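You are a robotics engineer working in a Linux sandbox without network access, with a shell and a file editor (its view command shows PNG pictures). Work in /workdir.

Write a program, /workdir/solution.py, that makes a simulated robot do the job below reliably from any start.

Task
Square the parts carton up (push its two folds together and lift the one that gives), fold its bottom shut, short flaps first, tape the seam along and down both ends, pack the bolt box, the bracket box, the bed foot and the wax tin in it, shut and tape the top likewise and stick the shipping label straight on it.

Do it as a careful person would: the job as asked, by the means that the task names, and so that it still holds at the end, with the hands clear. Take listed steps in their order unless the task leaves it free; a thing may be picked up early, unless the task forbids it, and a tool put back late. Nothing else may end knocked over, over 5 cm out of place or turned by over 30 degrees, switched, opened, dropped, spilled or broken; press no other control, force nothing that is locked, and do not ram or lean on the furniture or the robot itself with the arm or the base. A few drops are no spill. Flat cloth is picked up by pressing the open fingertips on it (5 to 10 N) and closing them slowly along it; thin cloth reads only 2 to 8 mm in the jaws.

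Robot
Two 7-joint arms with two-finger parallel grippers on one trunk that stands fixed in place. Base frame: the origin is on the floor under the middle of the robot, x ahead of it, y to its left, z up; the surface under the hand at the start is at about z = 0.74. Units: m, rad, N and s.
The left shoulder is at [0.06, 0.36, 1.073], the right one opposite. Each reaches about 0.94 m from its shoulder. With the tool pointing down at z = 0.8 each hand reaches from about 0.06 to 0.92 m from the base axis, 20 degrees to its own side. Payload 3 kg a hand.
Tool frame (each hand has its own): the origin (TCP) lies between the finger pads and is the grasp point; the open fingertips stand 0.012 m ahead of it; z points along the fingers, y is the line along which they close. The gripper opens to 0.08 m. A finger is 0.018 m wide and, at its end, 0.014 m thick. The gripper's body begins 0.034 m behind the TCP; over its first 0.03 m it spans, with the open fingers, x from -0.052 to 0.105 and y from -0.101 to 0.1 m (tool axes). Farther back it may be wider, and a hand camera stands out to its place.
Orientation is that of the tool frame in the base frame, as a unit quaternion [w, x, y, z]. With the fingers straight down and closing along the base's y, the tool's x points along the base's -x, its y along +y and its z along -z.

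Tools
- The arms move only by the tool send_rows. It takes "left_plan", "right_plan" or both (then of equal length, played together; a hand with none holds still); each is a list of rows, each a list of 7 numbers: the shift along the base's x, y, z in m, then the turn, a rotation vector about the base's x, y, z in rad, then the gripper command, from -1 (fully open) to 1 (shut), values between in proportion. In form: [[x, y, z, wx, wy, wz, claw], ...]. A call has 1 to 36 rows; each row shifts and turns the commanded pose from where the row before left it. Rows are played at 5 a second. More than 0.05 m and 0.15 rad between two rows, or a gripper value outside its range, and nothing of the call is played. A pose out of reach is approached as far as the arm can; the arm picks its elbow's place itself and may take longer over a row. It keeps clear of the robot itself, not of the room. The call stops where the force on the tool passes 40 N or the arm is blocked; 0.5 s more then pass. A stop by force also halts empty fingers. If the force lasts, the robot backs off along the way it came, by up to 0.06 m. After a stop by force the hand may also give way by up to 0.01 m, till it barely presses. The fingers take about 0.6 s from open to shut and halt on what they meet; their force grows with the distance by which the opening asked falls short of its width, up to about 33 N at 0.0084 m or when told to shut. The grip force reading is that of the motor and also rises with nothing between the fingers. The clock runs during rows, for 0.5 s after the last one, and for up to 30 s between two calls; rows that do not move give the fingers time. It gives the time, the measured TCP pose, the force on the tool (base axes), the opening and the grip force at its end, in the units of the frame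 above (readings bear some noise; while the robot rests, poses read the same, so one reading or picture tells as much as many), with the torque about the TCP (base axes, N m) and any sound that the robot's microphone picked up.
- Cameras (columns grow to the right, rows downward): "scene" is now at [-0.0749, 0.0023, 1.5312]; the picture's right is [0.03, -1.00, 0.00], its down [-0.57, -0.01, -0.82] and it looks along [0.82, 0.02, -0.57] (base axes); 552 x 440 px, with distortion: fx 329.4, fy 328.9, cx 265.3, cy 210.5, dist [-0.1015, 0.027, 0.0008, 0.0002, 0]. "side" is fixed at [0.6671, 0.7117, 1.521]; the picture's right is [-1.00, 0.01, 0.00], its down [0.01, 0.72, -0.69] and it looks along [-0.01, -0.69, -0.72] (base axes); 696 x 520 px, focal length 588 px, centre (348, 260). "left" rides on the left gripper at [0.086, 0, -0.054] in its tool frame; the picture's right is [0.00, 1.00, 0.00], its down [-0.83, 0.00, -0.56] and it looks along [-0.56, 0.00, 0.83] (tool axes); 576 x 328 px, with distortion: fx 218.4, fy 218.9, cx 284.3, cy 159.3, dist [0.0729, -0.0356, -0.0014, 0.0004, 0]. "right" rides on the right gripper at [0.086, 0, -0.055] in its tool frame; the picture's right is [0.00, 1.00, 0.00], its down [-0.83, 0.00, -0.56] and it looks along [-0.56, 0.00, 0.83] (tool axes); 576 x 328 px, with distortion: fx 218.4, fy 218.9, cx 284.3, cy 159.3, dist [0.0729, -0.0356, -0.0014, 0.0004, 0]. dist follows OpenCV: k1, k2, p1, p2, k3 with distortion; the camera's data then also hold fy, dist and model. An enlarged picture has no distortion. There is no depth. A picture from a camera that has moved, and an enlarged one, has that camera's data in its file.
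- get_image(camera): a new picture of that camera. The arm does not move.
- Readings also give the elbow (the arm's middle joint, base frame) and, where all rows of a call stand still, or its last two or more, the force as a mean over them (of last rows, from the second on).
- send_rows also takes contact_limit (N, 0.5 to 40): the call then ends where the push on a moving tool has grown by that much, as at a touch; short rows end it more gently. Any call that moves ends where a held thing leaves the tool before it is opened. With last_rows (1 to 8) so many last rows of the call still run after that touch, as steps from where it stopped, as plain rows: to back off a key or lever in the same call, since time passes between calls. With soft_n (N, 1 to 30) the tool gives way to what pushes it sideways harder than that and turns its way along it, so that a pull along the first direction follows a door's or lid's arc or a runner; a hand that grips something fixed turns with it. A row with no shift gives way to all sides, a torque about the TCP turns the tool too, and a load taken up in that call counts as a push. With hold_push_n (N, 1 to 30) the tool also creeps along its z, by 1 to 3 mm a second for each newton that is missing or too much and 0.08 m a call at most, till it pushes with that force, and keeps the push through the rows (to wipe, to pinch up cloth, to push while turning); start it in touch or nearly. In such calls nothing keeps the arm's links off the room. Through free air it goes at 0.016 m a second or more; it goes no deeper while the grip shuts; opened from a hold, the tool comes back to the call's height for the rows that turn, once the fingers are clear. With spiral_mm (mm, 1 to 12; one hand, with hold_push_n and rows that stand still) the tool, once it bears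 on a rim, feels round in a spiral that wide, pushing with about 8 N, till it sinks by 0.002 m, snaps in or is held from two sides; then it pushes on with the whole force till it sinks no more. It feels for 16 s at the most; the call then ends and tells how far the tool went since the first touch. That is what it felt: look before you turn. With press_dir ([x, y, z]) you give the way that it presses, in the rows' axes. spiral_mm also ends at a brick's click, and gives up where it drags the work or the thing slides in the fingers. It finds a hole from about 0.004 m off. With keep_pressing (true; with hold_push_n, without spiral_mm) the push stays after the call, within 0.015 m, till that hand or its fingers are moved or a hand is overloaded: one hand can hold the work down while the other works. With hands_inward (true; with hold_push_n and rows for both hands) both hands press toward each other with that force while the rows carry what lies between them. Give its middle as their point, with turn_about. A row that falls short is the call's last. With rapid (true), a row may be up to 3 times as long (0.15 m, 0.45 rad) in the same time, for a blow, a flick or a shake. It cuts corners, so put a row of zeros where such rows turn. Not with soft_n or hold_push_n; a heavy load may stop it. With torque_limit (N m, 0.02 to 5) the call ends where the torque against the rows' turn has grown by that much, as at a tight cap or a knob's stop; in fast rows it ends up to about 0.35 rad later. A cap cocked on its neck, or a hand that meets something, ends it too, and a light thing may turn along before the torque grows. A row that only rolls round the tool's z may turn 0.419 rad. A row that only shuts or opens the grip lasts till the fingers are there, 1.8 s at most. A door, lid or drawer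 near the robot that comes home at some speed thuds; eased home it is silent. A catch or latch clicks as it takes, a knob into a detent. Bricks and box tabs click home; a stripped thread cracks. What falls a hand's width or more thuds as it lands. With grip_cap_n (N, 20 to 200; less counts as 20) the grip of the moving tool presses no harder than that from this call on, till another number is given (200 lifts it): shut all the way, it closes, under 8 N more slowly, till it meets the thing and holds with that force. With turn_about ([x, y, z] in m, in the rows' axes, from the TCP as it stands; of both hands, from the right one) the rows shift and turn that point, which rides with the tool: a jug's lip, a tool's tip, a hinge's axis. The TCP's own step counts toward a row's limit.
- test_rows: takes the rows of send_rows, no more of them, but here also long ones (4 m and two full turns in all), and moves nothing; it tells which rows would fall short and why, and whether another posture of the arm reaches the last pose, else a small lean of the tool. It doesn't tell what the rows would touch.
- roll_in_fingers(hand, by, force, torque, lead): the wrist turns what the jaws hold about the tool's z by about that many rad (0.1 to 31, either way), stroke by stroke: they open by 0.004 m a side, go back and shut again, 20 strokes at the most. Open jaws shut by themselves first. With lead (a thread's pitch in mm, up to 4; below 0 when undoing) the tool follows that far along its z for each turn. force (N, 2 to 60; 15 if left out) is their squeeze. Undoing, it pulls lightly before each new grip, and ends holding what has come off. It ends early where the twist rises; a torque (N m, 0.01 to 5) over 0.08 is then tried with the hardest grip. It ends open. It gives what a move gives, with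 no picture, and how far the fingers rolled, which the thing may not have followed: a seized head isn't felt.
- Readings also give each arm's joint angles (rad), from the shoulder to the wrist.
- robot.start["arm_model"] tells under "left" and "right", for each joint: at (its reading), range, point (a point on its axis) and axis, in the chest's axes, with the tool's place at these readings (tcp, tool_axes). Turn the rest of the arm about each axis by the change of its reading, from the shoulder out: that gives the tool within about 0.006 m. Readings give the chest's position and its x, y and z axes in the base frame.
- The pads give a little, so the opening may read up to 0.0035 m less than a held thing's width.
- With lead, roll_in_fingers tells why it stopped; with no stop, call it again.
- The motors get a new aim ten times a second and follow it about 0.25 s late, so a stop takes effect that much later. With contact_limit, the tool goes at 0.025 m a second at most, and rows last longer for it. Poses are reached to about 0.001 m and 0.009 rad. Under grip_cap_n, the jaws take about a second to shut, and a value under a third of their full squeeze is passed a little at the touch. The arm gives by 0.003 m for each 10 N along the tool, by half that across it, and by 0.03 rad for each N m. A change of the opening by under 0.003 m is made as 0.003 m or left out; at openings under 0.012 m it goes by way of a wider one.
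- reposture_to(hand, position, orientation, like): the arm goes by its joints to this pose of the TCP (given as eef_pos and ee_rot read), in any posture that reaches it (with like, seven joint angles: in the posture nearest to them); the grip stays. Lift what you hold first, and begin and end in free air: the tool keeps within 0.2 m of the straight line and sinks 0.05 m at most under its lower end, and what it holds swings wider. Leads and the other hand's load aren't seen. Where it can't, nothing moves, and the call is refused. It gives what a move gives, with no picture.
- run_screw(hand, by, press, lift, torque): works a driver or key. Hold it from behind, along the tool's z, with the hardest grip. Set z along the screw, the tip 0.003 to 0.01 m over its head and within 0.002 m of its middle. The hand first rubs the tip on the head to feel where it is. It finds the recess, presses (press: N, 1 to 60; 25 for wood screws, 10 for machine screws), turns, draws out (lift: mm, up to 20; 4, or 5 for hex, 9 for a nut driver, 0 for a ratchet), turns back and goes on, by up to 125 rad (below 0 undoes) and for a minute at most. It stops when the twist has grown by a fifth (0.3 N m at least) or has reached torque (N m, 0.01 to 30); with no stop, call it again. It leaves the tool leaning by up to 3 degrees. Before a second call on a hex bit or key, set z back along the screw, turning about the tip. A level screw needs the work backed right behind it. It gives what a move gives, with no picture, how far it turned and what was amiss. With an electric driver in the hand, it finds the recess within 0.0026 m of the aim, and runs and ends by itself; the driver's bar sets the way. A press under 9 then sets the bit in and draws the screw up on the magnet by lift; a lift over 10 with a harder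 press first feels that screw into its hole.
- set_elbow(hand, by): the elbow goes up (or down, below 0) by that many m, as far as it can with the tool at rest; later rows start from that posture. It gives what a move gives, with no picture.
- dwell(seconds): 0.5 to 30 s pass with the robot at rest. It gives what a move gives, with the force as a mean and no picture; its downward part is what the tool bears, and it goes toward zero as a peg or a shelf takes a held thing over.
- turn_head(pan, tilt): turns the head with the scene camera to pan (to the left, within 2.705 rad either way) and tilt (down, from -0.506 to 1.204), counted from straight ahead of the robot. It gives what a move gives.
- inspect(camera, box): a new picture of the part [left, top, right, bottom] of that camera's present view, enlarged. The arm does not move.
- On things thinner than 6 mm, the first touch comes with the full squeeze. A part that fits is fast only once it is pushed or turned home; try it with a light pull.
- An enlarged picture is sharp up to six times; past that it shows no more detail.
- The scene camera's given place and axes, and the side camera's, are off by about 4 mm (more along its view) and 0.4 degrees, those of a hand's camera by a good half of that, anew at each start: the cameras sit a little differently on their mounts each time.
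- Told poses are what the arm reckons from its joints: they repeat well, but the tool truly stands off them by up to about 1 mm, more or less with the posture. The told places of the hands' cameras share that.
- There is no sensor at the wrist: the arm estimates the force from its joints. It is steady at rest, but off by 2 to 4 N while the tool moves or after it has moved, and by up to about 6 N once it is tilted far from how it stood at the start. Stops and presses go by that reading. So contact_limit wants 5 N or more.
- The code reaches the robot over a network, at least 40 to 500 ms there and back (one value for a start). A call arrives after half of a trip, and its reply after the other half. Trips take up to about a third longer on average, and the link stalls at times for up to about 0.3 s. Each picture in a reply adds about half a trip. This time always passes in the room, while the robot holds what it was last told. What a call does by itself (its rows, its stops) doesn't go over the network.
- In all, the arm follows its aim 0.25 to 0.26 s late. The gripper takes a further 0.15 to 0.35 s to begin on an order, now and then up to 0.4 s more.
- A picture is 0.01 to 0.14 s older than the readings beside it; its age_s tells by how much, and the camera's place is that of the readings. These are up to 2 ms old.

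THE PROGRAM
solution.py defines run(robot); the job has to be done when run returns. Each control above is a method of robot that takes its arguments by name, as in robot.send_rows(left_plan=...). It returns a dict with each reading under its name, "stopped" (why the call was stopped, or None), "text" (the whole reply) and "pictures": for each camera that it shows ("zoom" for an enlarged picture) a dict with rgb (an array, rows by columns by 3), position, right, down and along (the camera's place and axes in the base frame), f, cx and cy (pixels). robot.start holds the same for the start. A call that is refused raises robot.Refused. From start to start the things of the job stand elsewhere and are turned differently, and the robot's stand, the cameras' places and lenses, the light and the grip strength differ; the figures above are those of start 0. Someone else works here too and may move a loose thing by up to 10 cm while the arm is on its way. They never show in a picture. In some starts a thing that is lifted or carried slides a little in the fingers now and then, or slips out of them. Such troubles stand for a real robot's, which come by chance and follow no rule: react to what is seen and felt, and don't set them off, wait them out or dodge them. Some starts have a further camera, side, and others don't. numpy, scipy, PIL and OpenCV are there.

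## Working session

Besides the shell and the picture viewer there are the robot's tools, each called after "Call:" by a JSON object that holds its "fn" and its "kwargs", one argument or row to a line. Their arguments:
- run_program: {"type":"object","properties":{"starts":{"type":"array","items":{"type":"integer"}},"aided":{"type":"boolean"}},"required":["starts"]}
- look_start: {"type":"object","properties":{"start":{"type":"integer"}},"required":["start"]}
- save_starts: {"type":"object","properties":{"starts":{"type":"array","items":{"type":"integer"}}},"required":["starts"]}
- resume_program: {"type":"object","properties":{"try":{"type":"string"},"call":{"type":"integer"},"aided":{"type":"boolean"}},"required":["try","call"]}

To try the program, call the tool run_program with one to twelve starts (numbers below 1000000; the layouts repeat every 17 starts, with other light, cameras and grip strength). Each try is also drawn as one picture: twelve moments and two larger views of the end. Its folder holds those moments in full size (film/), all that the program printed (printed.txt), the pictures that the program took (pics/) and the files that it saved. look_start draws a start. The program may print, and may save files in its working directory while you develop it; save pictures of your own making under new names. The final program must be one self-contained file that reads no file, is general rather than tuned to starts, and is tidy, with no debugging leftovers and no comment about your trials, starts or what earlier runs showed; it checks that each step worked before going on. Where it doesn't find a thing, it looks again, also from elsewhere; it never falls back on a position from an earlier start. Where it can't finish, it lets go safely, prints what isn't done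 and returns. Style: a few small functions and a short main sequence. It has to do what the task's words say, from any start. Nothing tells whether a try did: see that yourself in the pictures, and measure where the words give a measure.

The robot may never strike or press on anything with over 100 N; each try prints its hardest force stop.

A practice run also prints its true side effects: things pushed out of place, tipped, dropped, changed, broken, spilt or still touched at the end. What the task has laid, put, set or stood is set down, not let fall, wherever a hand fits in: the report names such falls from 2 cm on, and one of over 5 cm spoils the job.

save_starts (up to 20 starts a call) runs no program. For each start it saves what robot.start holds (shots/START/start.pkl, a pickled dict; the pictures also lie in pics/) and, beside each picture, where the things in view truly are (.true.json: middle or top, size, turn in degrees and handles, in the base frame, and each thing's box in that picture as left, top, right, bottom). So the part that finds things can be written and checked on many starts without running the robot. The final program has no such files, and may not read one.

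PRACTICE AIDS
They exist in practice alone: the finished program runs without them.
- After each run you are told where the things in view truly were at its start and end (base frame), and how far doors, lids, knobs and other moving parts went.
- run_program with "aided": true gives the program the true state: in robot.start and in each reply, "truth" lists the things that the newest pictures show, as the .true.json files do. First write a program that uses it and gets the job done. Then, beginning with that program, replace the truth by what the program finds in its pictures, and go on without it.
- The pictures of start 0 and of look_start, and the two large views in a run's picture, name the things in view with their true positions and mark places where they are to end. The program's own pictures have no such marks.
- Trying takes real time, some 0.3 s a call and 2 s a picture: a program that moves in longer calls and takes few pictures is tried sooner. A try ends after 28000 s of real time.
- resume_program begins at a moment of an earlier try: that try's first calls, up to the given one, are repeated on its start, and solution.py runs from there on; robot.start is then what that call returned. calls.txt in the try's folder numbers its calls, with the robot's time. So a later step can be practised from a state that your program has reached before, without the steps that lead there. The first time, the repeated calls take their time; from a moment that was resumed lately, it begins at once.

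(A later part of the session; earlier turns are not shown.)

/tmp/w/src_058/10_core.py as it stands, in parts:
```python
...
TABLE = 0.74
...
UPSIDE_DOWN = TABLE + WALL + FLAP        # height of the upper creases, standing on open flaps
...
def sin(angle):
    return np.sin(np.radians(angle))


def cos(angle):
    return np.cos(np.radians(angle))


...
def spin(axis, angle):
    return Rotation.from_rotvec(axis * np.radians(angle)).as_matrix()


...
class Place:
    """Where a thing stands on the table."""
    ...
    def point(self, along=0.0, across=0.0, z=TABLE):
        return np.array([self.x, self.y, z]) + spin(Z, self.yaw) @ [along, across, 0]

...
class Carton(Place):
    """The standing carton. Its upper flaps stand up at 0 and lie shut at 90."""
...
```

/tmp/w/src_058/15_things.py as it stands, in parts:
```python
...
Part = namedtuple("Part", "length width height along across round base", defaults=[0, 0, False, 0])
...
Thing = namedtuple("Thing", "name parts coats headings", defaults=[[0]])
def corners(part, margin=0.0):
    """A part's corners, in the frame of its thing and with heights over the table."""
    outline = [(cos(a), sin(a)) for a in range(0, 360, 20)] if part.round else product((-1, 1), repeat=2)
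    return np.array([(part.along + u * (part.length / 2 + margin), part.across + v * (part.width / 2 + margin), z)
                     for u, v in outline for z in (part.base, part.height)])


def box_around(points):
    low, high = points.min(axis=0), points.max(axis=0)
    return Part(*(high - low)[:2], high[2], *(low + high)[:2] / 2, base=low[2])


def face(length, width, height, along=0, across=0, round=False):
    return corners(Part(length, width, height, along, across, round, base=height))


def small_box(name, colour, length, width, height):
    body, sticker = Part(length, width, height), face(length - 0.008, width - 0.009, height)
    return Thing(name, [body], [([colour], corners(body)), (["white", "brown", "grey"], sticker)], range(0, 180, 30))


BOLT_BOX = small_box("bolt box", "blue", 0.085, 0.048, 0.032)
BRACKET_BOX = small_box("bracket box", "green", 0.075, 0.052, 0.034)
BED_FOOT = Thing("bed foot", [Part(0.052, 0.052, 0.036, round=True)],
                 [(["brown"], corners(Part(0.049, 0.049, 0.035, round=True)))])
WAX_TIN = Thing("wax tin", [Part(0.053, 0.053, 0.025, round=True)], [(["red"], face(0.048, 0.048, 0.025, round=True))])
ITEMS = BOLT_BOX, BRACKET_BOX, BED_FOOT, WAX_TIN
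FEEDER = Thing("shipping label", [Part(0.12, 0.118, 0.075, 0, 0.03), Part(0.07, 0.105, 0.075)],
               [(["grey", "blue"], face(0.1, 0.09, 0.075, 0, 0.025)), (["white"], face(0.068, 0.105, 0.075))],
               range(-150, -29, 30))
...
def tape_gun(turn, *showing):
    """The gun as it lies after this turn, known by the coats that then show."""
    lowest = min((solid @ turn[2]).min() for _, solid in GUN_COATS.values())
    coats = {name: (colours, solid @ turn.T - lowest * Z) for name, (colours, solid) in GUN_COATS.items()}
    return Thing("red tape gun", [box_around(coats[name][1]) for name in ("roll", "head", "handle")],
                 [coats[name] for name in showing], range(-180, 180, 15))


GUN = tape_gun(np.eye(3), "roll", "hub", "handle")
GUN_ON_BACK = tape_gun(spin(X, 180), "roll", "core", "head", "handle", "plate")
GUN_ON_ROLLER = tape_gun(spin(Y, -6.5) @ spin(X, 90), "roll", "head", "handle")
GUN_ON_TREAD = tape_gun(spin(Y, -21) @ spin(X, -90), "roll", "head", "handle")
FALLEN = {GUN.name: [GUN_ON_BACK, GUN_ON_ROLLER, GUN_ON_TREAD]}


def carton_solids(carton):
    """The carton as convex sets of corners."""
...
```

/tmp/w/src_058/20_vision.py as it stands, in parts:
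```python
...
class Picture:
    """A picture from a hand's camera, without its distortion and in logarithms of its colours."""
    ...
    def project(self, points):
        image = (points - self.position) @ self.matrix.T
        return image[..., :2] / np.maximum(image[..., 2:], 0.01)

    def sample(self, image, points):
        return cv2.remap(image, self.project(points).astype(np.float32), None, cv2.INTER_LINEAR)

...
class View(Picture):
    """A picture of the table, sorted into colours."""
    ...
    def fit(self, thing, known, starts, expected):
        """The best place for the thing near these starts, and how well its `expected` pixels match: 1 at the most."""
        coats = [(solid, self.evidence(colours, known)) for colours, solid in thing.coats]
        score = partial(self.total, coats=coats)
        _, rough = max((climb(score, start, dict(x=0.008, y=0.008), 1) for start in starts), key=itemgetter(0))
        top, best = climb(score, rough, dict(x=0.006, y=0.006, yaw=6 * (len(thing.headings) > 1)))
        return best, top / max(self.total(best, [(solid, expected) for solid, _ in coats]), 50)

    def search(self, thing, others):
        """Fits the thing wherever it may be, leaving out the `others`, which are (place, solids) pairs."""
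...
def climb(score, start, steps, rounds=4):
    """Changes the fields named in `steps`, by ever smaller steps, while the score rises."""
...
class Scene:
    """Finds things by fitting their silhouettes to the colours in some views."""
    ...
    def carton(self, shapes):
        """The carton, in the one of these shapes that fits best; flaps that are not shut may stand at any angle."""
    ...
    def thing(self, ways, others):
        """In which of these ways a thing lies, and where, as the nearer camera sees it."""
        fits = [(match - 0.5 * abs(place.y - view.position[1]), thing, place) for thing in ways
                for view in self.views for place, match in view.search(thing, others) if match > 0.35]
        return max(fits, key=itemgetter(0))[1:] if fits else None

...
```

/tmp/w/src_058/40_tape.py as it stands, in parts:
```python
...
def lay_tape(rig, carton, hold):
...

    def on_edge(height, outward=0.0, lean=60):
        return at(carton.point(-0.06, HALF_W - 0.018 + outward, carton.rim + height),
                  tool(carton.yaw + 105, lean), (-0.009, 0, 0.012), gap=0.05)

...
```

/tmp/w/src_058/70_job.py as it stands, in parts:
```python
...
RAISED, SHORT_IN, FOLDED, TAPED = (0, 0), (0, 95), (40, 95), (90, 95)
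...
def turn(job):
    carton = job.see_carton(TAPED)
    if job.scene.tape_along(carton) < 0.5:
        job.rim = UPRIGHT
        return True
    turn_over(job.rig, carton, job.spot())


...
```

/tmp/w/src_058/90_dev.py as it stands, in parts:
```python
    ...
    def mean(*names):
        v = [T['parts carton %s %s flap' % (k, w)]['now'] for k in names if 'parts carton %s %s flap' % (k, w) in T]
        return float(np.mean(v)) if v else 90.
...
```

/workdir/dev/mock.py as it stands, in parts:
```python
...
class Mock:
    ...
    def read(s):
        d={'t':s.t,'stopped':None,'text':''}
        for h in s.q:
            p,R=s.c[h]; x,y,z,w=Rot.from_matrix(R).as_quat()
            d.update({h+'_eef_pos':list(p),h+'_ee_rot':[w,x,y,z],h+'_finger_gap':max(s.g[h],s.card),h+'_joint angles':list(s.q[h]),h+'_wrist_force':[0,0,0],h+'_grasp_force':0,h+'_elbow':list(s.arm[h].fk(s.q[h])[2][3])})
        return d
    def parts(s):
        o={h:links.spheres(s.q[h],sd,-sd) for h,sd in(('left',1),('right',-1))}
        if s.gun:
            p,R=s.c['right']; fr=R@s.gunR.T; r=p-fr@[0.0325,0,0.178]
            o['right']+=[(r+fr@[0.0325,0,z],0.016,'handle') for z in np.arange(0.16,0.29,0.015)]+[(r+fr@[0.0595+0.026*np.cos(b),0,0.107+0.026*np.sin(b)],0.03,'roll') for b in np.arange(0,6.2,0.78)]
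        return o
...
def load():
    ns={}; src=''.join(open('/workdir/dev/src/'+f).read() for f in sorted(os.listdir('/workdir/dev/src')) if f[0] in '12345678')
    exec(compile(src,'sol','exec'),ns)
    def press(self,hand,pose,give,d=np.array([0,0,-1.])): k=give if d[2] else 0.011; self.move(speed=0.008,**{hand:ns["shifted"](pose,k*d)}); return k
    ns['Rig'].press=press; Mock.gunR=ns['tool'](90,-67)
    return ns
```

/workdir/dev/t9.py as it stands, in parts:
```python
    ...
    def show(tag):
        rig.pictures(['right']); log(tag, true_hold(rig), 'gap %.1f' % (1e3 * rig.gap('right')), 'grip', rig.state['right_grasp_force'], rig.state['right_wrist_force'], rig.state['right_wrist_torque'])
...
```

View /tmp/m.png

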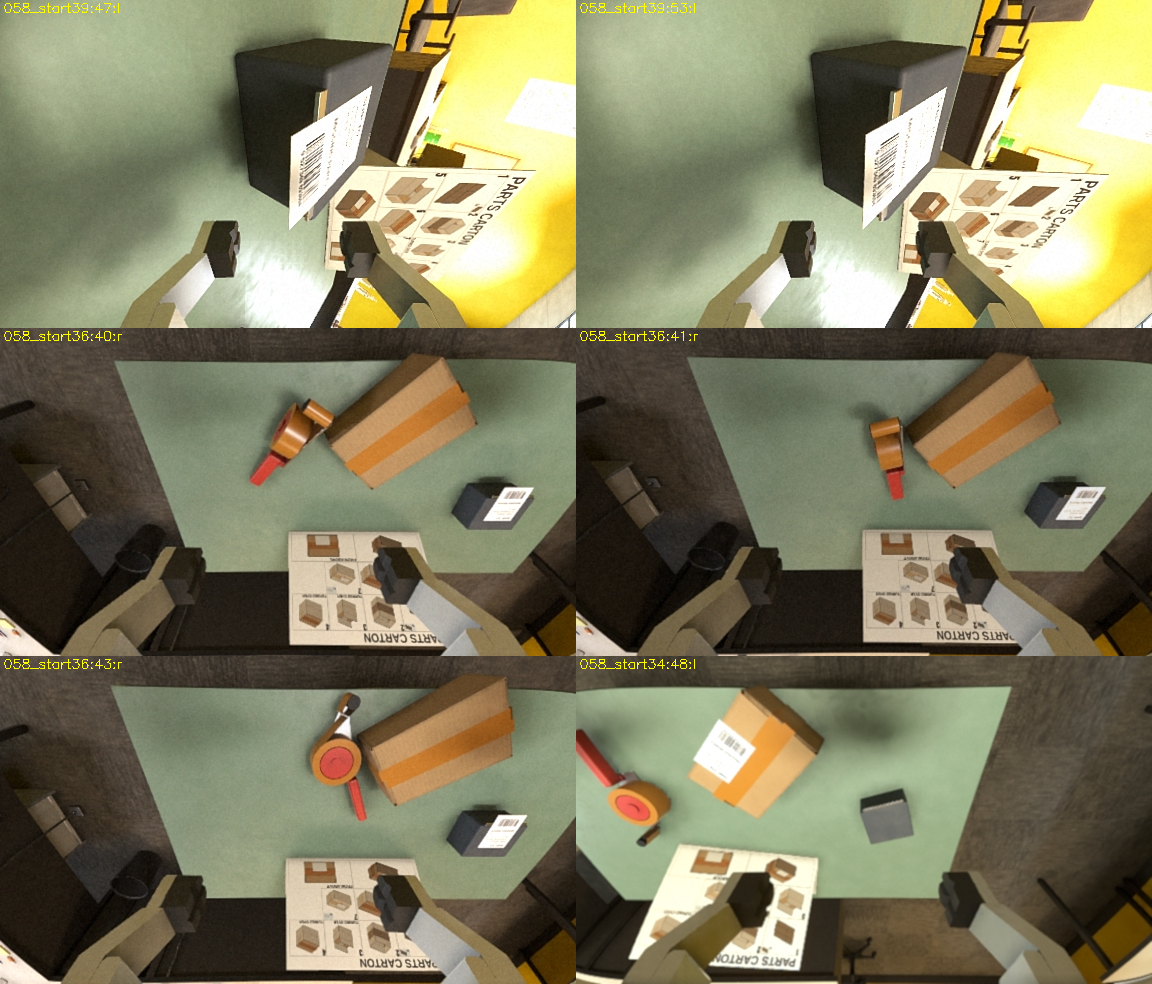

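```bash
cd /workdir/dev; cat mock.py | head -60; ls /tmp/w | tr '\n' ' '; cat > /tmp/w/lab1.py <<'E'
import sys,glob,pickle,numpy as np,cv2
exec(''.join(open(f).read() for f in sorted(glob.glob('/workdir/dev/src/[1-8]*.py'))))
T=[];H=[]
for f in sorted(glob.glob('/workdir/runs/0[45]*/L*_label.pkl')):
    P,tr,hands,step=pickle.load(open(f,'rb'))
    if list(P)!=['left'] or 'shipping label' not in tr: continue
    x=tr['shipping label']
    (T if x['tilt']<10 else H).append((f,P['left'],x,hands['left']))
print(len(T),len(H))
pickle.dump((T,H),open('/tmp/w/lab.pkl','wb'))
for f,P,x,h in T:
    t=Place(*x['centre'][:2],x['yaw']); v=View(P)
    p,m=v.fit(FEEDER,v.known,[t],0.8*v.known+0.2)
    e=(p.point()-t.point())@spin(Z,t.yaw)*1e3
    print(f[14:25],'m%.2f e%.1f,%.1f,%.1f'%(m,e[0],e[1],p.yaw-t.yaw),end=' | ')
ims=[cv2.resize(P['rgb'][:,:,::-1],(384,219)) for f,P,x,h in T[-6:]+H[-6:]]
cv2.imwrite('/tmp/m.png',np.vstack([np.hstack(ims[i:i+3]) for i in range(0,12,3)]))
E
python3 /tmp/w/lab1.py
```

```text
import numpy as np, sys, os
sys.path.insert(0,'/workdir/dev'); os.chdir('/tmp/w')
import kin, links, swivel, warnings; warnings.simplefilter('ignore')
from scipy.spatial.transform import Rotation as Rot
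class Mock:
    class Refused(Exception): pass
    def __init__(s,quiet=False):
        s.arm=kin.load(0); s.t=0; s.q={}; s.c={}; s.g={'left':.08,'right':.08}; s.worst=0; s.quiet=quiet; s.card=0.0035; s.gun=False; s.boxes=[]; s.margin=0.015; s.margin2=0.04; s.near=(9,)
        for h,y in(('left',0.26),('right',-0.18)):
            s.c[h]=(np.array([0.58,y,1.21]),np.diag([-1.,1,-1])); s.q[h],_=s.arm[h].ik(*s.c[h],np.array([0,0,0,2.1,0,1,0.]))
        s.start=s.read()
    def read(s):
        d={'t':s.t,'stopped':None,'text':''}
        for h in s.q:
            p,R=s.c[h]; x,y,z,w=Rot.from_matrix(R).as_quat()
            d.update({h+'_eef_pos':list(p),h+'_ee_rot':[w,x,y,z],h+'_finger_gap':max(s.g[h],s.card),h+'_joint angles':list(s.q[h]),h+'_wrist_force':[0,0,0],h+'_grasp_force':0,h+'_elbow':list(s.arm[h].fk(s.q[h])[2][3])})
        return d
    def parts(s):
        o={h:links.spheres(s.q[h],sd,-sd) for h,sd in(('left',1),('right',-1))}
        if s.gun:
            p,R=s.c['right']; fr=R@s.gunR.T; r=p-fr@[0.0325,0,0.178]
            o['right']+=[(r+fr@[0.0325,0,z],0.016,'handle') for z in np.arange(0.16,0.29,0.015)]+[(r+fr@[0.0595+0.026*np.cos(b),0,0.107+0.026*np.sin(b)],0.03,'roll') for b in np.arange(0,6.2,0.78)]
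        return o
    def send_rows(s,**k):
        f=sys._getframe(1)
        while f.f_code.co_name in('move','_logged','both','travel','grip','press','<lambda>'): f=f.f_back
        hs=[h for h in s.q if h+'_plan' in k]; n=len(k[hs[0]+'_plan']); st={h:[0,9,0,0] for h in hs}; j4={h:9 for h in hs}; near=(9,); near2=(9,)
        for i in range(n):
            for h in hs:
                r=k[h+'_plan'][i]
                assert np.linalg.norm(r[:3])<=0.05 and np.linalg.norm(r[3:6])<=0.15 and -1<=r[6]<=1
                p,R=s.c[h]; s.c[h]=(p+r[:3],Rot.from_rotvec(r[3:6]).as_matrix()@R); s.g[h]=(1-r[6])*0.04
                q,e=s.arm[h].ik(*s.c[h],s.q[h]); t=st[h]; t[3]=max(t[3],abs(q-s.q[h]).max()); s.q[h]=q; t[0]=max(t[0],e); j4[h]=min(j4[h],q[3])
                if s.arm[h].slack(q).min()<t[1]: t[1]=s.arm[h].slack(q).min(); t[2]=s.arm[h].slack(q).argmin()+1
            o=s.parts(); near2=min(near2,links.gap(o['left'],o['right']))
            for h in hs:
                for name,c,Rb,half in s.boxes:
                    for p,r,w in o[h]:
                        near=min(near,(np.linalg.norm(np.maximum(abs((p-c)@Rb)-half,0))-r,h+' '+w,name))
        for h in hs:
            if not s.quiet and j4[h]<0.9: print('  %s:%d %s j4 %.2f'%(f.f_code.co_name,f.f_lineno,h,j4[h]))
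            t=st[h]; s.worst=max(s.worst,t[0])
            if not s.quiet and (t[0]>0.001 or t[1]<0.05 or t[3]>0.45): print('  %s:%d %s err %.3f slack %.2f j%d jump %.2f'%(f.f_code.co_name,f.f_lineno,h,*t),s.q[h].round(1))
        s.near=min(s.near,near)
        if not s.quiet and near[0]<s.margin: print('  %s:%d near %.3f %s-%s'%(f.f_code.co_name,f.f_lineno,*near))
        if not s.quiet and near2[0]<s.margin2: print('  %s:%d arms %.3f %s-%s'%(f.f_code.co_name,f.f_lineno,*near2))
        s.t+=n*0.2+0.75; return s.read()
    def set_elbow(s,hand,by):
        arm=s.arm[hand]; q=s.q[hand].copy(); goal=arm.fk(q)[2][3][2]+by; out=1 if hand=='left' else -1; first=True
        for _ in range(200):
            p,R,P,X=arm.fk(q); J=np.vstack([np.cross(X,p-P).T,X.T]); n=np.linalg.svd(J)[2][-1]
            dE=np.cross(X[:3],P[3]-P[:3]).T@n[:3]
            if dE[2]*by<0: n=-n
            if (P[3][2]-goal)*by>=0: break
            q2=q+0.02*n
            if arm.slack(q2).min()<0.035: break
            q,_=arm.ik(*s.c[hand],q2)
        s.q[hand]=q; s.t+=1.5; return s.read()
    def dwell(s,seconds): s.t+=seconds; return s.read()
    def reposture_to(s,hand,position,orientation,like):
a.txt b.txt b1.py c1.py c5.py c6.py g1.py g2.py g3.py l1.py l2.py log.txt m1.py m10.py m11.py m12.out m12.py m13.py m14.py m15.out m15.py m16.py m2.py m20.py m21.py m22.py m23.py m3.py m4.py m5.py m6.py m7.py m8.py m9.py o1.py ov.py pk.py q.py r1.py r2.py r3.py rect.py sh.py sm.py src_047b src_049 src_054 src_058 st.py sw.py sw2.py sw3.py sw4.py sw5.py sw6.py v1.py v2.py v3.py v4.py z2.py zoom.py 22 17
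047_start14 m0.65 e-3.5,-3.7,0.0 | 047_start7/ m0.57 e-2.6,-3.1,0.0 | 049_start17 m0.78 e-4.3,-4.0,3.0 | 049_start20 m0.86 e-5.0,-3.5,2.2 | 052_start19 m0.77 e-0.7,-1.5,0.0 | 052_start21 m0.68 e1.1,1.3,0.0 | 052_start25 m0.61 e-1.4,-5.0,-0.8 | 052_start26 m0.76 e-5.1,-4.2,0.8 | 052_start28 m0.74 e-7.8,-2.2,0.0 | 052_start29 m0.64 e-0.0,-0.8,0.0 | 052_start31 m0.78 e-5.8,-7.2,2.2 | 052_start33 m0.56 e-2.1,0.4,-0.8 | 058_start23 m0.69 e-1.5,-2.3,1.5 | 058_start32 m0.72 e-2.0,-1.8,0.0 | 058_start34 m0.81 e-7.7,-6.1,2.2 | 058_start35 m0.80 e-5.4,-2.9,2.2 | 058_start36 m0.61 e-1.5,-1.5,0.0 | 058_start39 m0.26 e-8.0,0.0,7.5 | 058_start39 m0.29 e-8.0,3.0,6.0 | 058_start39 m0.33 e-8.0,6.7,9.0 | 058_start39 m0.84 e0.0,2.3,0.8 | 058_start40 m0.83 e-3.0,-4.2,1.5 | 
```

View /tmp/m.png

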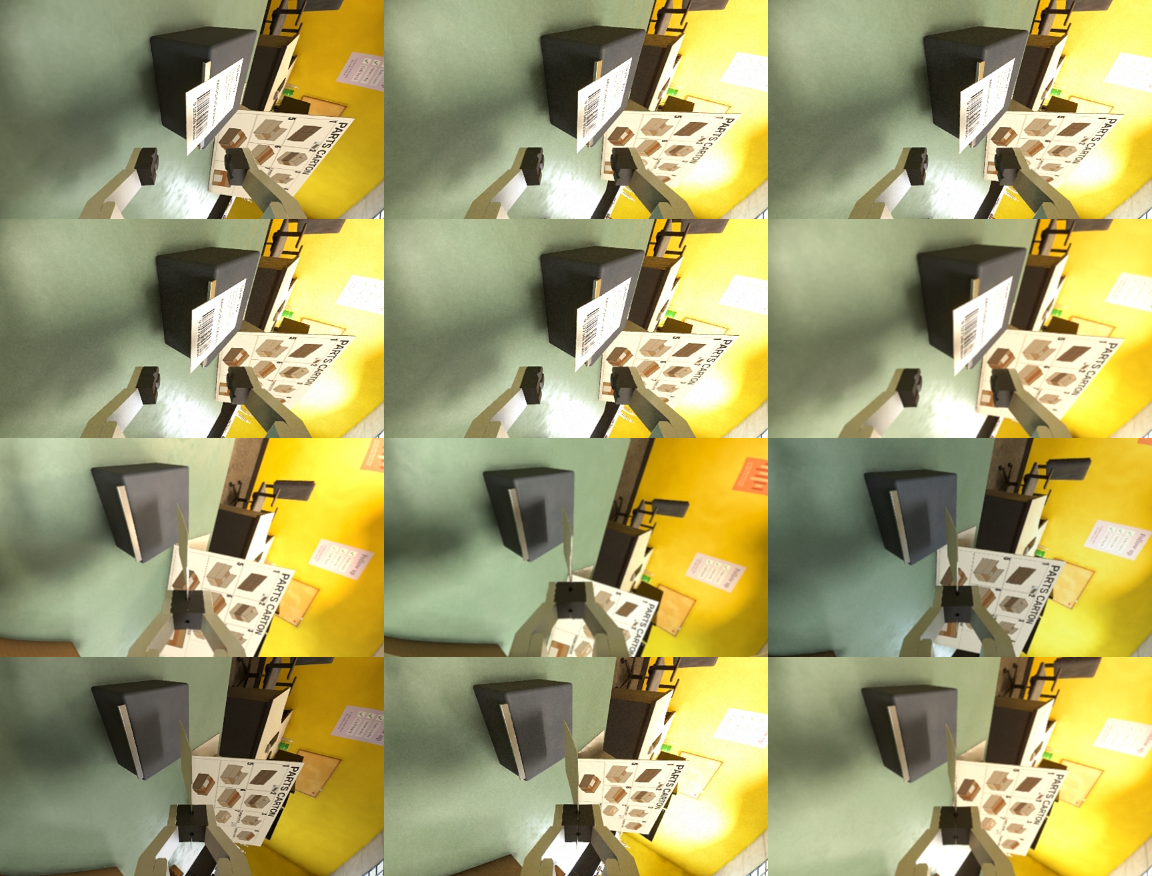

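```bash
cd /workdir/dev; cat > /tmp/w/lab2.py <<'E'
import sys,glob,pickle,numpy as np,cv2
exec(''.join(open(f).read() for f in sorted(glob.glob('/workdir/dev/src/[1-8]*.py'))))
T,H=pickle.load(open('/tmp/w/lab.pkl','rb'))
def rim(margin):
    w,l=0.034+margin,0.0525+margin
    return np.vstack([np.linspace((-0.03,-l,0.075),(0.03,-l,0.075),12)]+[np.linspace((s*w,-0.048,0.075),(s*w,0.04,0.075),12) for s in (1,-1)])
def see(P,start):
    picture=Picture(P); white=np.min(picture.channels,axis=0)
    def contrast(place,width):
        inner,outer=(picture.sample(white,(place.point()+rim(m)@spin(Z,place.yaw).T)[None]) for m in (-width,width))
        return np.clip(inner-outer,-0.3,0.6).mean()
    def score(place): return sum(contrast(place,w) for w in (0.0007,0.002))/1.2
    starts=[Place(*start.point(a,b)[:2],start.yaw) for a,b in product(np.arange(-0.012,0.013,0.004),repeat=2)]
    return climb(score,max(starts,key=score),dict(x=0.003,y=0.003,yaw=3),5)
rng=np.random.default_rng(0)
for f,P,x,h in T:
    t=Place(*x['centre'][:2],x['yaw']); o=[]
    for k in range(12):
        m,p=see(P,Place(t.x+rng.uniform(-.012,.012),t.y+rng.uniform(-.012,.012),t.yaw+rng.uniform(-6,6)))
        o.append([m,*((p.point()-t.point())@spin(Z,t.yaw)*1e3)[:2],p.yaw-t.yaw])
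    o=np.array(o); bad=max(see(P,Place(t.x+0.05*cos(a),t.y+0.05*sin(a),t.yaw))[0] for a in range(0,360,30))
    print(f[14:25],np.median(o,0).round(2),'spread',np.ptp(o,axis=0).round(1),'bad %.2f'%bad)
E
python3 /tmp/w/lab2.py
```

```text
047_start14 [ 0.81 -2.92 -3.86 -0.22] spread [0.  0.2 0.2 0.3] bad 0.46
047_start7/ [ 0.75 -3.58 -3.6   0.15] spread [0.  0.2 0.2 0.5] bad 0.44
049_start17 [ 0.8  -2.34 -3.17 -0.7 ] spread [0.  0.2 0.2 0.3] bad 0.49
049_start20 [ 0.81 -3.3  -3.58 -0.75] spread [0.3 0.2 5.8 0.4] bad 0.47
052_start19 [ 0.75 -0.46 -1.9  -0.17] spread [0.  0.2 0.2 0.2] bad 0.43
052_start21 [ 0.67  1.58  1.   -0.08] spread [0.  0.4 0.4 0.5] bad 0.44
052_start25 [ 0.77 -1.21 -3.77  0.29] spread [0.  0.2 0.3 0.4] bad 0.47
052_start26 [ 0.85 -4.66 -4.2   0.21] spread [ 0.3  0.3 11.9  0.8] bad 0.50
052_start28 [ 0.84 -7.34 -2.37 -0.07] spread [0.  0.3 0.3 0.2] bad 0.48
052_start29 [ 0.59  0.51 -0.86 -0.24] spread [0.1 7.4 0.2 0.6] bad 0.46
052_start31 [ 0.82 -4.65 -6.59 -0.47] spread [0.  0.2 0.2 0.4] bad 0.47
052_start33 [ 0.64 -1.6   0.7  -0.51] spread [0.2 4.7 0.3 0.9] bad 0.46
058_start23 [ 0.79 -0.04 -2.39 -0.01] spread [0.  0.3 0.3 0.3] bad 0.48
058_start32 [ 0.61 -1.8  -2.15 -0.31] spread [0.  0.2 0.1 0.2] bad 0.42
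058_start34 [ 0.76 -6.75 -5.22 -0.04] spread [ 0.3  0.3 17.   0.4] bad 0.47
058_start35 [ 0.83 -3.   -3.15 -0.5 ] spread [0.  0.2 0.2 0.3] bad 0.49
058_start36 [ 0.81 -1.01 -1.27  0.02] spread [0.  0.2 0.3 0.3] bad 0.47
058_start39 [0.67 0.69 1.29 0.07] spread [0.  0.2 0.2 0.2] bad 0.43
058_start39 [ 0.67  0.43  1.61 -0.01] spread [0.  0.2 0.3 0.4] bad 0.45
058_start39 [0.67 0.54 1.61 0.11] spread [0.  0.2 0.3 0.3] bad 0.44
058_start39 [0.67 0.29 1.21 0.01] spread [0.  0.5 0.2 0.5] bad 0.44
058_start40 [ 0.69 -1.93 -4.36 -0.02] spread [0.  0.2 0.2 0.4] bad 0.46
```

```bash
cd /workdir/dev; cat > /tmp/w/lab2.py <<'E'
import sys,glob,pickle,numpy as np,cv2
exec(''.join(open(f).read() for f in sorted(glob.glob('/workdir/dev/src/[1-8]*.py'))))
T,H=pickle.load(open('/tmp/w/lab.pkl','rb'))
@dataclass
class Sight(Place):
    scale: float=1.0
def rim(margin):
    w,l=0.034+margin,0.0525+margin
    return np.vstack([np.linspace((-0.03,s*l,0.075),(0.03,s*l,0.075),n) for s,n in ((-1,12),(1,4))]+[np.linspace((s*w,-0.048,0.075),(s*w,0.04,0.075),12) for s in (1,-1)])
def see(P,start):
    picture=Picture(P); white=np.min(picture.channels,axis=0)
    def contrast(place,width):
        inner,outer=(picture.sample(white,(place.point()+(rim(m)*[place.scale,place.scale,1])@spin(Z,place.yaw).T)[None]) for m in (-width,width))
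        return np.clip(inner-outer,-0.3,0.6).mean()
    def score(place): return sum(contrast(place,w) for w in (0.0007,0.002))/1.2
    starts=[Sight(*start.point(a,b)[:2],start.yaw) for a,b in product(np.arange(-0.016,0.017,0.003),repeat=2)]
    m,p=max((climb(score,s,dict(x=0.002,y=0.002,yaw=2,scale=0.02),4) for s in sorted(starts,key=score)[-4:]),key=itemgetter(0))
    c=picture.position; q=c+(p.point(z=TABLE+0.075)-c)/p.scale
    return m,Place(*q[:2],p.yaw),q[2]-TABLE-0.075,p.scale
rng=np.random.default_rng(0)
for f,P,x,h in T:
    t=Place(*x['centre'][:2],x['yaw']); o=[]
    for k in range(8):
        m,p,dz,s=see(P,Place(t.x+rng.uniform(-.01,.01),t.y+rng.uniform(-.01,.01),t.yaw+rng.uniform(-6,6)))
        o.append([m,*((p.point()-t.point())@spin(Z,t.yaw)*1e3)[:2],p.yaw-t.yaw,dz*1e3,s])
    o=np.array(o); bad=max(see(P,Place(t.x+0.05*cos(a),t.y+0.05*sin(a),t.yaw))[0] for a in range(0,360,60))
    print(f[14:25],np.median(o,0).round(2),'spread',np.ptp(o,axis=0).round(1),'bad %.2f'%bad,'h %.3f'%(P['position'][2]-0.815))
E
python3 /tmp/w/lab2.py
```

```text
047_start14 [ 0.78 -3.21 -4.15 -0.1   0.28  1.  ] spread [0.  0.2 0.1 0.3 0.1 0. ] bad 0.46 h 0.056
047_start7/ [ 0.74 -2.26 -2.77  0.83 -1.    0.98] spread [0.  0.2 0.4 0.3 0.1 0. ] bad 0.45 h 0.056
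049_start17 [ 0.78 -0.9  -1.77 -0.33 -1.29  0.98] spread [0.  0.1 0.1 0.2 0.1 0. ] bad 0.44 h 0.056
049_start20 [ 0.84 -1.47 -1.6  -0.31 -1.86  0.97] spread [0.  0.4 0.5 0.3 0.3 0. ] bad 0.49 h 0.056
052_start19 [ 0.77 -1.79 -3.54  0.09  1.1   1.02] spread [0.  0.2 0.3 0.2 0.1 0. ] bad 0.46 h 0.056
052_start21 [ 0.78 -1.68 -3.02 -0.    3.06  1.06] spread [0.  0.3 0.6 0.3 0.2 0. ] bad 0.42 h 0.055
052_start25 [ 0.73 -1.08 -3.7   0.44 -0.14  1.  ] spread [0.  0.1 0.2 0.2 0.1 0. ] bad 0.43 h 0.055
052_start26 [ 0.82 -3.94 -3.98  0.48 -0.57  0.99] spread [0.  0.2 0.3 0.2 0.1 0. ] bad 0.59 h 0.056
052_start28 [ 0.84 -8.68 -4.24 -0.04  1.23  1.02] spread [0.  0.2 0.4 0.5 0.1 0. ] bad 0.47 h 0.056
052_start29 [ 0.67 -2.61 -4.44 -0.35  3.08  1.06] spread [0.3 6.8 7.7 0.6 6.7 0.1] bad 0.43 h 0.056
052_start31 [ 0.8  -3.12 -5.1  -0.32 -1.42  0.98] spread [0.  0.1 0.2 0.3 0.  0. ] bad 0.44 h 0.055
052_start33 [ 0.79 -4.92 -3.86 -0.61  3.59  1.07] spread [0.  0.3 0.3 0.3 0.2 0. ] bad 0.44 h 0.057
058_start23 [ 0.84 -1.41 -4.34 -0.03  1.35  1.02] spread [0.  0.3 0.4 0.2 0.3 0. ] bad 0.55 h 0.055
058_start32 [ 0.76 -5.   -6.33 -0.45  3.56  1.07] spread [0.  0.2 0.3 0.3 0.1 0. ] bad 0.46 h 0.056
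058_start34 [ 0.73 -5.75 -4.32  0.24 -0.93  0.98] spread [0.  0.4 0.3 0.3 0.3 0. ] bad 0.44 h 0.056
058_start35 [ 0.8  -1.96 -2.38 -0.3  -0.85  0.98] spread [0.  0.2 0.4 0.3 0.1 0. ] bad 0.44 h 0.056
058_start36 [ 0.81 -1.69 -2.38  0.03  0.56  1.01] spread [0.  0.1 0.2 0.2 0.  0. ] bad 0.50 h 0.056
058_start39 [ 0.81 -2.18 -2.61  0.26  2.76  1.05] spread [0.  0.2 0.4 0.3 0.1 0. ] bad 0.45 h 0.055
058_start39 [ 0.8  -2.17 -2.32  0.16  2.68  1.05] spread [0.  0.4 0.4 0.2 0.1 0. ] bad 0.49 h 0.056
058_start39 [ 0.81 -2.04 -2.45  0.1   2.74  1.05] spread [0.  0.3 0.5 0.2 0.1 0. ] bad 0.51 h 0.058
058_start39 [ 0.8  -2.07 -2.3  -0.11  2.55  1.05] spread [0.  0.2 0.2 0.3 0.1 0. ] bad 0.47 h 0.056
058_start40 [ 0.75 -4.01 -6.57 -0.36  1.99  1.04] spread [0.  0.2 0.2 0.2 0.1 0. ] bad 0.44 h 0.055
```

```bash
cd /workdir; ls runs/00[2-6]*/pics | grep -i zoom | head; ls dev; python3 - <<'E'
import pickle,cv2,numpy as np
P=pickle.load(open('/workdir/runs/058_start31/L38_tape.pkl','rb'))[0]['right']['rgb'][:,:,::-1]
Q=pickle.load(open('/workdir/runs/058_start30/L15_tape.pkl','rb'))[0]['left']['rgb'][:,:,::-1]
a=cv2.resize(P[175:328,260:480][::-1,::-1],None,fx=3,fy=3,interpolation=cv2.INTER_CUBIC); b=cv2.resize(Q[175:328,70:290][::-1,::-1],None,fx=3,fy=3,interpolation=cv2.INTER_CUBIC)
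cv2.imwrite('/tmp/m.png',np.hstack([a,b]))
E
cat shots/100/pics/*scene*.true.json 2>/dev/null | python3 -c "
import json,sys
d=json.load(sys.stdin); d=d['things'] if isinstance(d,dict) else d
for x in d:
    if 'label' in x['name'] or 'goal' in str(x) or 'inside' in x['name']: print(x)"
```

```text
003_zoom.json
003_zoom.png
004_zoom.json
004_zoom.png
005_zoom.json
005_zoom.png
006_zoom.json
006_zoom.png
007_zoom.json
007_zoom.png
base.py
cm.py
e1.py
e10.py
e11.py
e12.py
e2.py
e3.py
e4.py
e5.py
e6.py
e7.py
e8.py
e9.py
kin.py
layouts.py
lg
links.py
mk
mock.py
mont.py
pv.py
rect.py
src
swivel.py
t0.py
t1.py
t10.py
t11.py
t12.py
t2.py
t3.py
t4.py
t5.py
t6.py
t7.py
t8.py
t9.py
vd.py
{'name': 'parts carton inside', 'top': [0.659, 0.096, 0.818], 'size': [0.208, 0.138], 'yaw': -83.0}
{'name': 'shipping label', 'centre': [0.879, 0.248, 0.815], 'size': [0.07, 0.105, 0.0], 'yaw': -75.0, 'tilt': 0, 'foot_top_z': [0.814, 0.816], 'box': [215, 230, 233, 246]}
```

View /tmp/m.png

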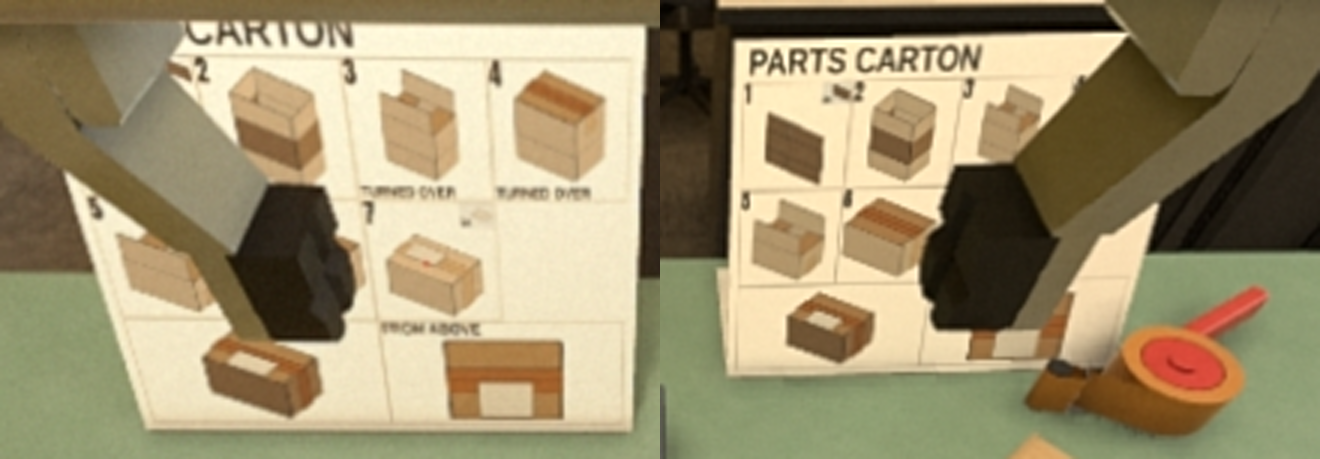

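```bash
cd /workdir/dev; python3 - <<'E'
import re
p='src/15_things.py'; s=open(p).read()
s=s.replace('''def small_box(name, colour, length, width, height):
    body, sticker = Part(length, width, height), face(length - 0.008, width - 0.009, height)
    return Thing(name, [body], [([colour], corners(body)), (["white", "brown", "grey"], sticker)], range(0, 180, 30))
''','''PRINT = ["white", "brown", "grey"]


def small_box(name, colour, length, width, height):
    body, sticker = Part(length, width, height), face(length - 0.008, width - 0.009, height)
    return Thing(name, [body], [([colour], corners(body)), (PRINT, sticker)], range(0, 180, 30))
''')
s=s.replace('''GUN = tape_gun(np.eye(3), "roll", "hub", "handle")
''','''def tumbled(item, turn):
    """The item after this turn, known by its own colour, within which print may show."""
    solid = (corners(item.parts[0]) - item.parts[0].height / 2 * Z) @ turn.T
    middle, own = -solid[:, 2].min() * Z, item.coats[0][0]
    return Thing(item.name, [box_around(middle + solid)],
                 [(own, middle + solid), (own + PRINT, middle + 0.7 * solid)], range(0, 180, 30))


def on_edge(thing):
    return thing.parts[0].height > thing.parts[0].width


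GUN = tape_gun(np.eye(3), "roll", "hub", "handle")
''')
s=s.replace('''FALLEN = {GUN.name: [GUN_ON_BACK, GUN_ON_ROLLER, GUN_ON_TREAD]}
''','''BOX_TURNS = spin(X, 180), spin(X, 90), spin(X, 90) @ spin(Z, 90)
FALLEN = {GUN.name: [GUN_ON_BACK, GUN_ON_ROLLER, GUN_ON_TREAD],
          BOLT_BOX.name: [tumbled(BOLT_BOX, turn) for turn in BOX_TURNS],
          BRACKET_BOX.name: [tumbled(BRACKET_BOX, turn) for turn in BOX_TURNS],
          BED_FOOT.name: [tumbled(BED_FOOT, spin(X, 90))],
          WAX_TIN.name: [WAX_TIN._replace(coats=[(["grey", "white"], corners(WAX_TIN.parts[0]))])]}
''')
open(p,'w').write(s)
p='src/40_tape.py'; s=open(p).read(); s=s.replace('on_edge(','on_rim('); open(p,'w').write(s)
E
cat > /tmp/w/f1.py <<'E'
import sys,glob,pickle,numpy as np,cv2,time
exec(''.join(open(f).read() for f in sorted(glob.glob('/workdir/dev/src/[1-8]*.py'))))
for f in sorted(glob.glob('/workdir/runs/057*/L*.pkl')):
    P,tr,hands,step=pickle.load(open(f,'rb'))
    if len(P)<2: continue
    sc=Scene([P['left'],P['right']]); c=sc.carton([Carton(0,0,0,UPSIDE_DOWN,*FOLDED)])
    others=[(c,carton_solids(c))] if c else []
    for th in GUN,FEEDER:
        r=sc.thing([th],others)
        if r: others.append((r[1],[corners(p) for p in th.parts]))
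    print(f[-12:])
    for it in ITEMS:
        x=tr.get(it.name); t=time.time()
        o=''
        for k,w in enumerate([it,*FALLEN[it.name]]):
            for v in sc.views:
                r=max(v.search(w,others),key=itemgetter(1),default=None)
                o+=' %d%s'%(k,'lr'[v is sc.views[1]])+(':%.2f'%r[1]+('' if not x else '(%d)'%(1e3*np.hypot(r[0].x-x['centre'][0],r[0].y-x['centre'][1]))) if r else '-')
        print('  ',it.name,x and (np.round(x['centre'],2),x['tilt']),o,'%.1fs'%(time.time()-t))
E
python3 /tmp/w/f1.py; cat t11.py
```

```text
t17/L01_.pkl
   bolt box (array([0.72, 0.5 , 0.78]), 90)  0l:0.03(74) 0r:0.17(31) 1l:0.36(23) 1r:0.22(30) 2l:0.49(31) 2r:0.34(20) 3l:0.45(4) 3r:0.35(7) 0.3s
   bracket box (array([ 0.73, -0.52,  0.78]), 90)  0l- 0r:-0.05(17) 1l- 1r:0.52(21) 2l- 2r:0.59(12) 3l- 3r:0.58(0) 0.2s
   bed foot (array([0.75, 0.29, 0.76]), 96)  0l:0.03(560) 0r:0.01(533) 1l:0.05(421) 1r:0.02(408) 0.2s
   wax tin (array([ 0.92, -0.47,  0.75]), 180)  0l- 0r- 1l:0.12(193) 1r:0.06(513) 0.1s
t17/L02_.pkl
   bolt box (array([0.72, 0.5 , 0.78]), 90)  0l:0.12(75) 0r:0.00(1116) 1l:0.39(19) 1r:0.00(1099) 2l:0.61(20) 2r:0.00(1111) 3l:0.62(8) 3r:0.00(1089) 0.3s
   bracket box (array([ 0.73, -0.52,  0.78]), 90)  0l- 0r:0.04(69) 1l- 1r:0.39(16) 2l- 2r:0.68(14) 3l- 3r:0.55(1) 0.2s
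   bed foot (array([0.75, 0.29, 0.76]), 96)  0l:0.46(8) 0r:0.01(532) 1l:0.44(5) 1r:0.01(528) 0.2s
   wax tin (array([ 0.92, -0.47,  0.75]), 180)  0l:0.00(798) 0r- 1l:0.15(189) 1r:0.05(216) 0.1s
t17/L03_.pkl
   bolt box (array([0.72, 0.5 , 0.78]), 90)  0l:0.00(8) 0r:-0.31(1025) 1l:0.41(17) 1r:-0.20(1030) 2l:0.41(26) 2r:-0.20(1028) 3l:0.66(3) 3r:-0.15(1015) 0.1s
   bracket box (array([ 0.73, -0.52,  0.78]), 90)  0l- 0r:-0.11(9) 1l- 1r:0.43(15) 2l- 2r:0.46(7) 3l- 3r:0.57(1) 0.1s
   bed foot (array([0.75, 0.29, 0.76]), 96)  0l:0.04(550) 0r:0.05(565) 1l:0.21(499) 1r:0.15(408) 0.2s
   wax tin (array([ 0.92, -0.47,  0.75]), 180)  0l:0.00(787) 0r- 1l:0.11(193) 1r:0.12(408) 0.1s
t17/L04_.pkl
   bolt box (array([0.72, 0.5 , 0.78]), 90)  0l:0.05(66) 0r:0.00(1122) 1l:0.37(20) 1r:0.35(26) 2l:0.57(23) 2r:0.61(24) 3l:0.57(12) 3r:0.63(5) 0.3s
   bracket box (array([ 0.73, -0.52,  0.78]), 90)  0l- 0r:0.07(74) 1l- 1r:0.36(15) 2l- 2r:0.64(13) 3l- 3r:0.60(2) 0.2s
   bed foot (array([0.75, 0.29, 0.76]), 96)  0l:0.06(554) 0r:0.01(536) 1l:0.05(555) 1r:0.01(529) 0.2s
   wax tin (array([ 0.92, -0.47,  0.75]), 180)  0l:0.00(229) 0r- 1l:0.32(38) 1r:0.11(211) 0.1s
t17/L05_.pkl
   bolt box (array([0.72, 0.5 , 0.78]), 90)  0l:0.03(80) 0r:0.19(39) 1l:0.31(24) 1r:0.22(30) 2l:0.39(32) 2r:0.29(25) 3l:0.36(5) 3r:0.21(4) 0.3s
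   bracket box (array([ 0.73, -0.52,  0.78]), 90)  0l- 0r:-0.09(14) 1l- 1r:0.43(22) 2l- 2r:0.48(11) 3l- 3r:0.47(1) 0.1s
   bed foot (array([0.75, 0.29, 0.76]), 96)  0l:0.11(11) 0r:0.01(535) 1l:0.07(607) 1r:0.01(569) 0.2s
   wax tin (array([ 0.92, -0.47,  0.75]), 180)  0l- 0r- 1l:0.09(199) 1r:0.03(225) 0.1s
FIRST = LAST = 0
def finish(job):
    rig = job.rig; job.see_carton(FOLDED); job.survey(ITEMS)
    for item, hand, yaw, goal, pitch in (WAX_TIN, 'right', 0, (0.78, -0.47), -110), (BED_FOOT, 'left', 0, (0.68, 0.28), -65), (BRACKET_BOX, 'right', 53, (0.72, -0.52), -110), (BOLT_BOX, 'left', 101 - 180, (0.72, 0.5), -110):
        try:
            p = job.places[item.name]; pick = on_item(item, p.point(), yaw, -30 if item is not WAX_TIN else -20)
            rig.travel(1.0, **{hand: shifted(pick, 0.04 * Z, OPEN)}); rig.move(speed=0.02, **{hand: pick}); rig.grip(hand, SHUT); rig.move(**{hand: shifted(pick, 0.12 * Z)})
            rig.move(**{hand: [Pose(np.array([*goal, 0.88]), tool(0, -30)), Pose(np.array([*goal, 0.87]), tool(0, pitch))]}); rig.grip(hand, OPEN); rig.move(**{hand: Pose(np.array([*goal, 1.0]), tool(0, -30))})
        except Snag: rig.back_off([hand])
        rig.home([hand])
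    for _ in job.scenes(): pass
```

```bash
cd /workdir/dev; cat > /tmp/w/f2.py <<'E'
import sys,glob,pickle,numpy as np,cv2,time
exec(''.join(open(f).read() for f in sorted(glob.glob('/workdir/dev/src/[1-8]*.py'))))
COL=dict(red=(0,0,255),orange=(0,140,255),white=(255,255,255),blue=(255,0,0),green=(0,255,0),grey=(120,120,120),table=(0,60,0),brown=(30,70,130))
rows=[]
for name,cam in (('wax tin','right'),('bed foot','left'),('bolt box','left')):
  a=[];b=[]
  for f in sorted(glob.glob('/workdir/runs/057*/L*.pkl')):
    P,tr,hands,step=pickle.load(open(f,'rb')); v=View(P[cam]); x=tr[name]
    u,w=v.project(np.array(x['centre'])).astype(int)
    img=np.clip(np.exp(np.dstack(v.channels[::-1]))-8,0,255).astype(np.uint8)
    cl=np.clip(sum(v.shares[k][...,None]*np.array(c) for k,c in COL.items())*(0.4+0.6*v.known[...,None]),0,255).astype(np.uint8)
    for im,l in (img,a),(cl,b): l.append(cv2.resize(cv2.getRectSubPix(im,(60,60),(float(u),float(w))),(120,120)))
    if name=='wax tin': print(v.colour[w-2:w+3,u-2:u+3].mean((0,1)).round(2))
  rows.append(np.hstack(a+b))
cv2.imwrite('/tmp/m.png',np.vstack(rows))
E
python3 /tmp/w/f2.py
```

```text
[0.12 0.15 0.06]
[0.1  0.2  0.06]
[0.1  0.01 0.28]
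[0.09 0.21 0.06]
[0.18 0.05 0.09]
```

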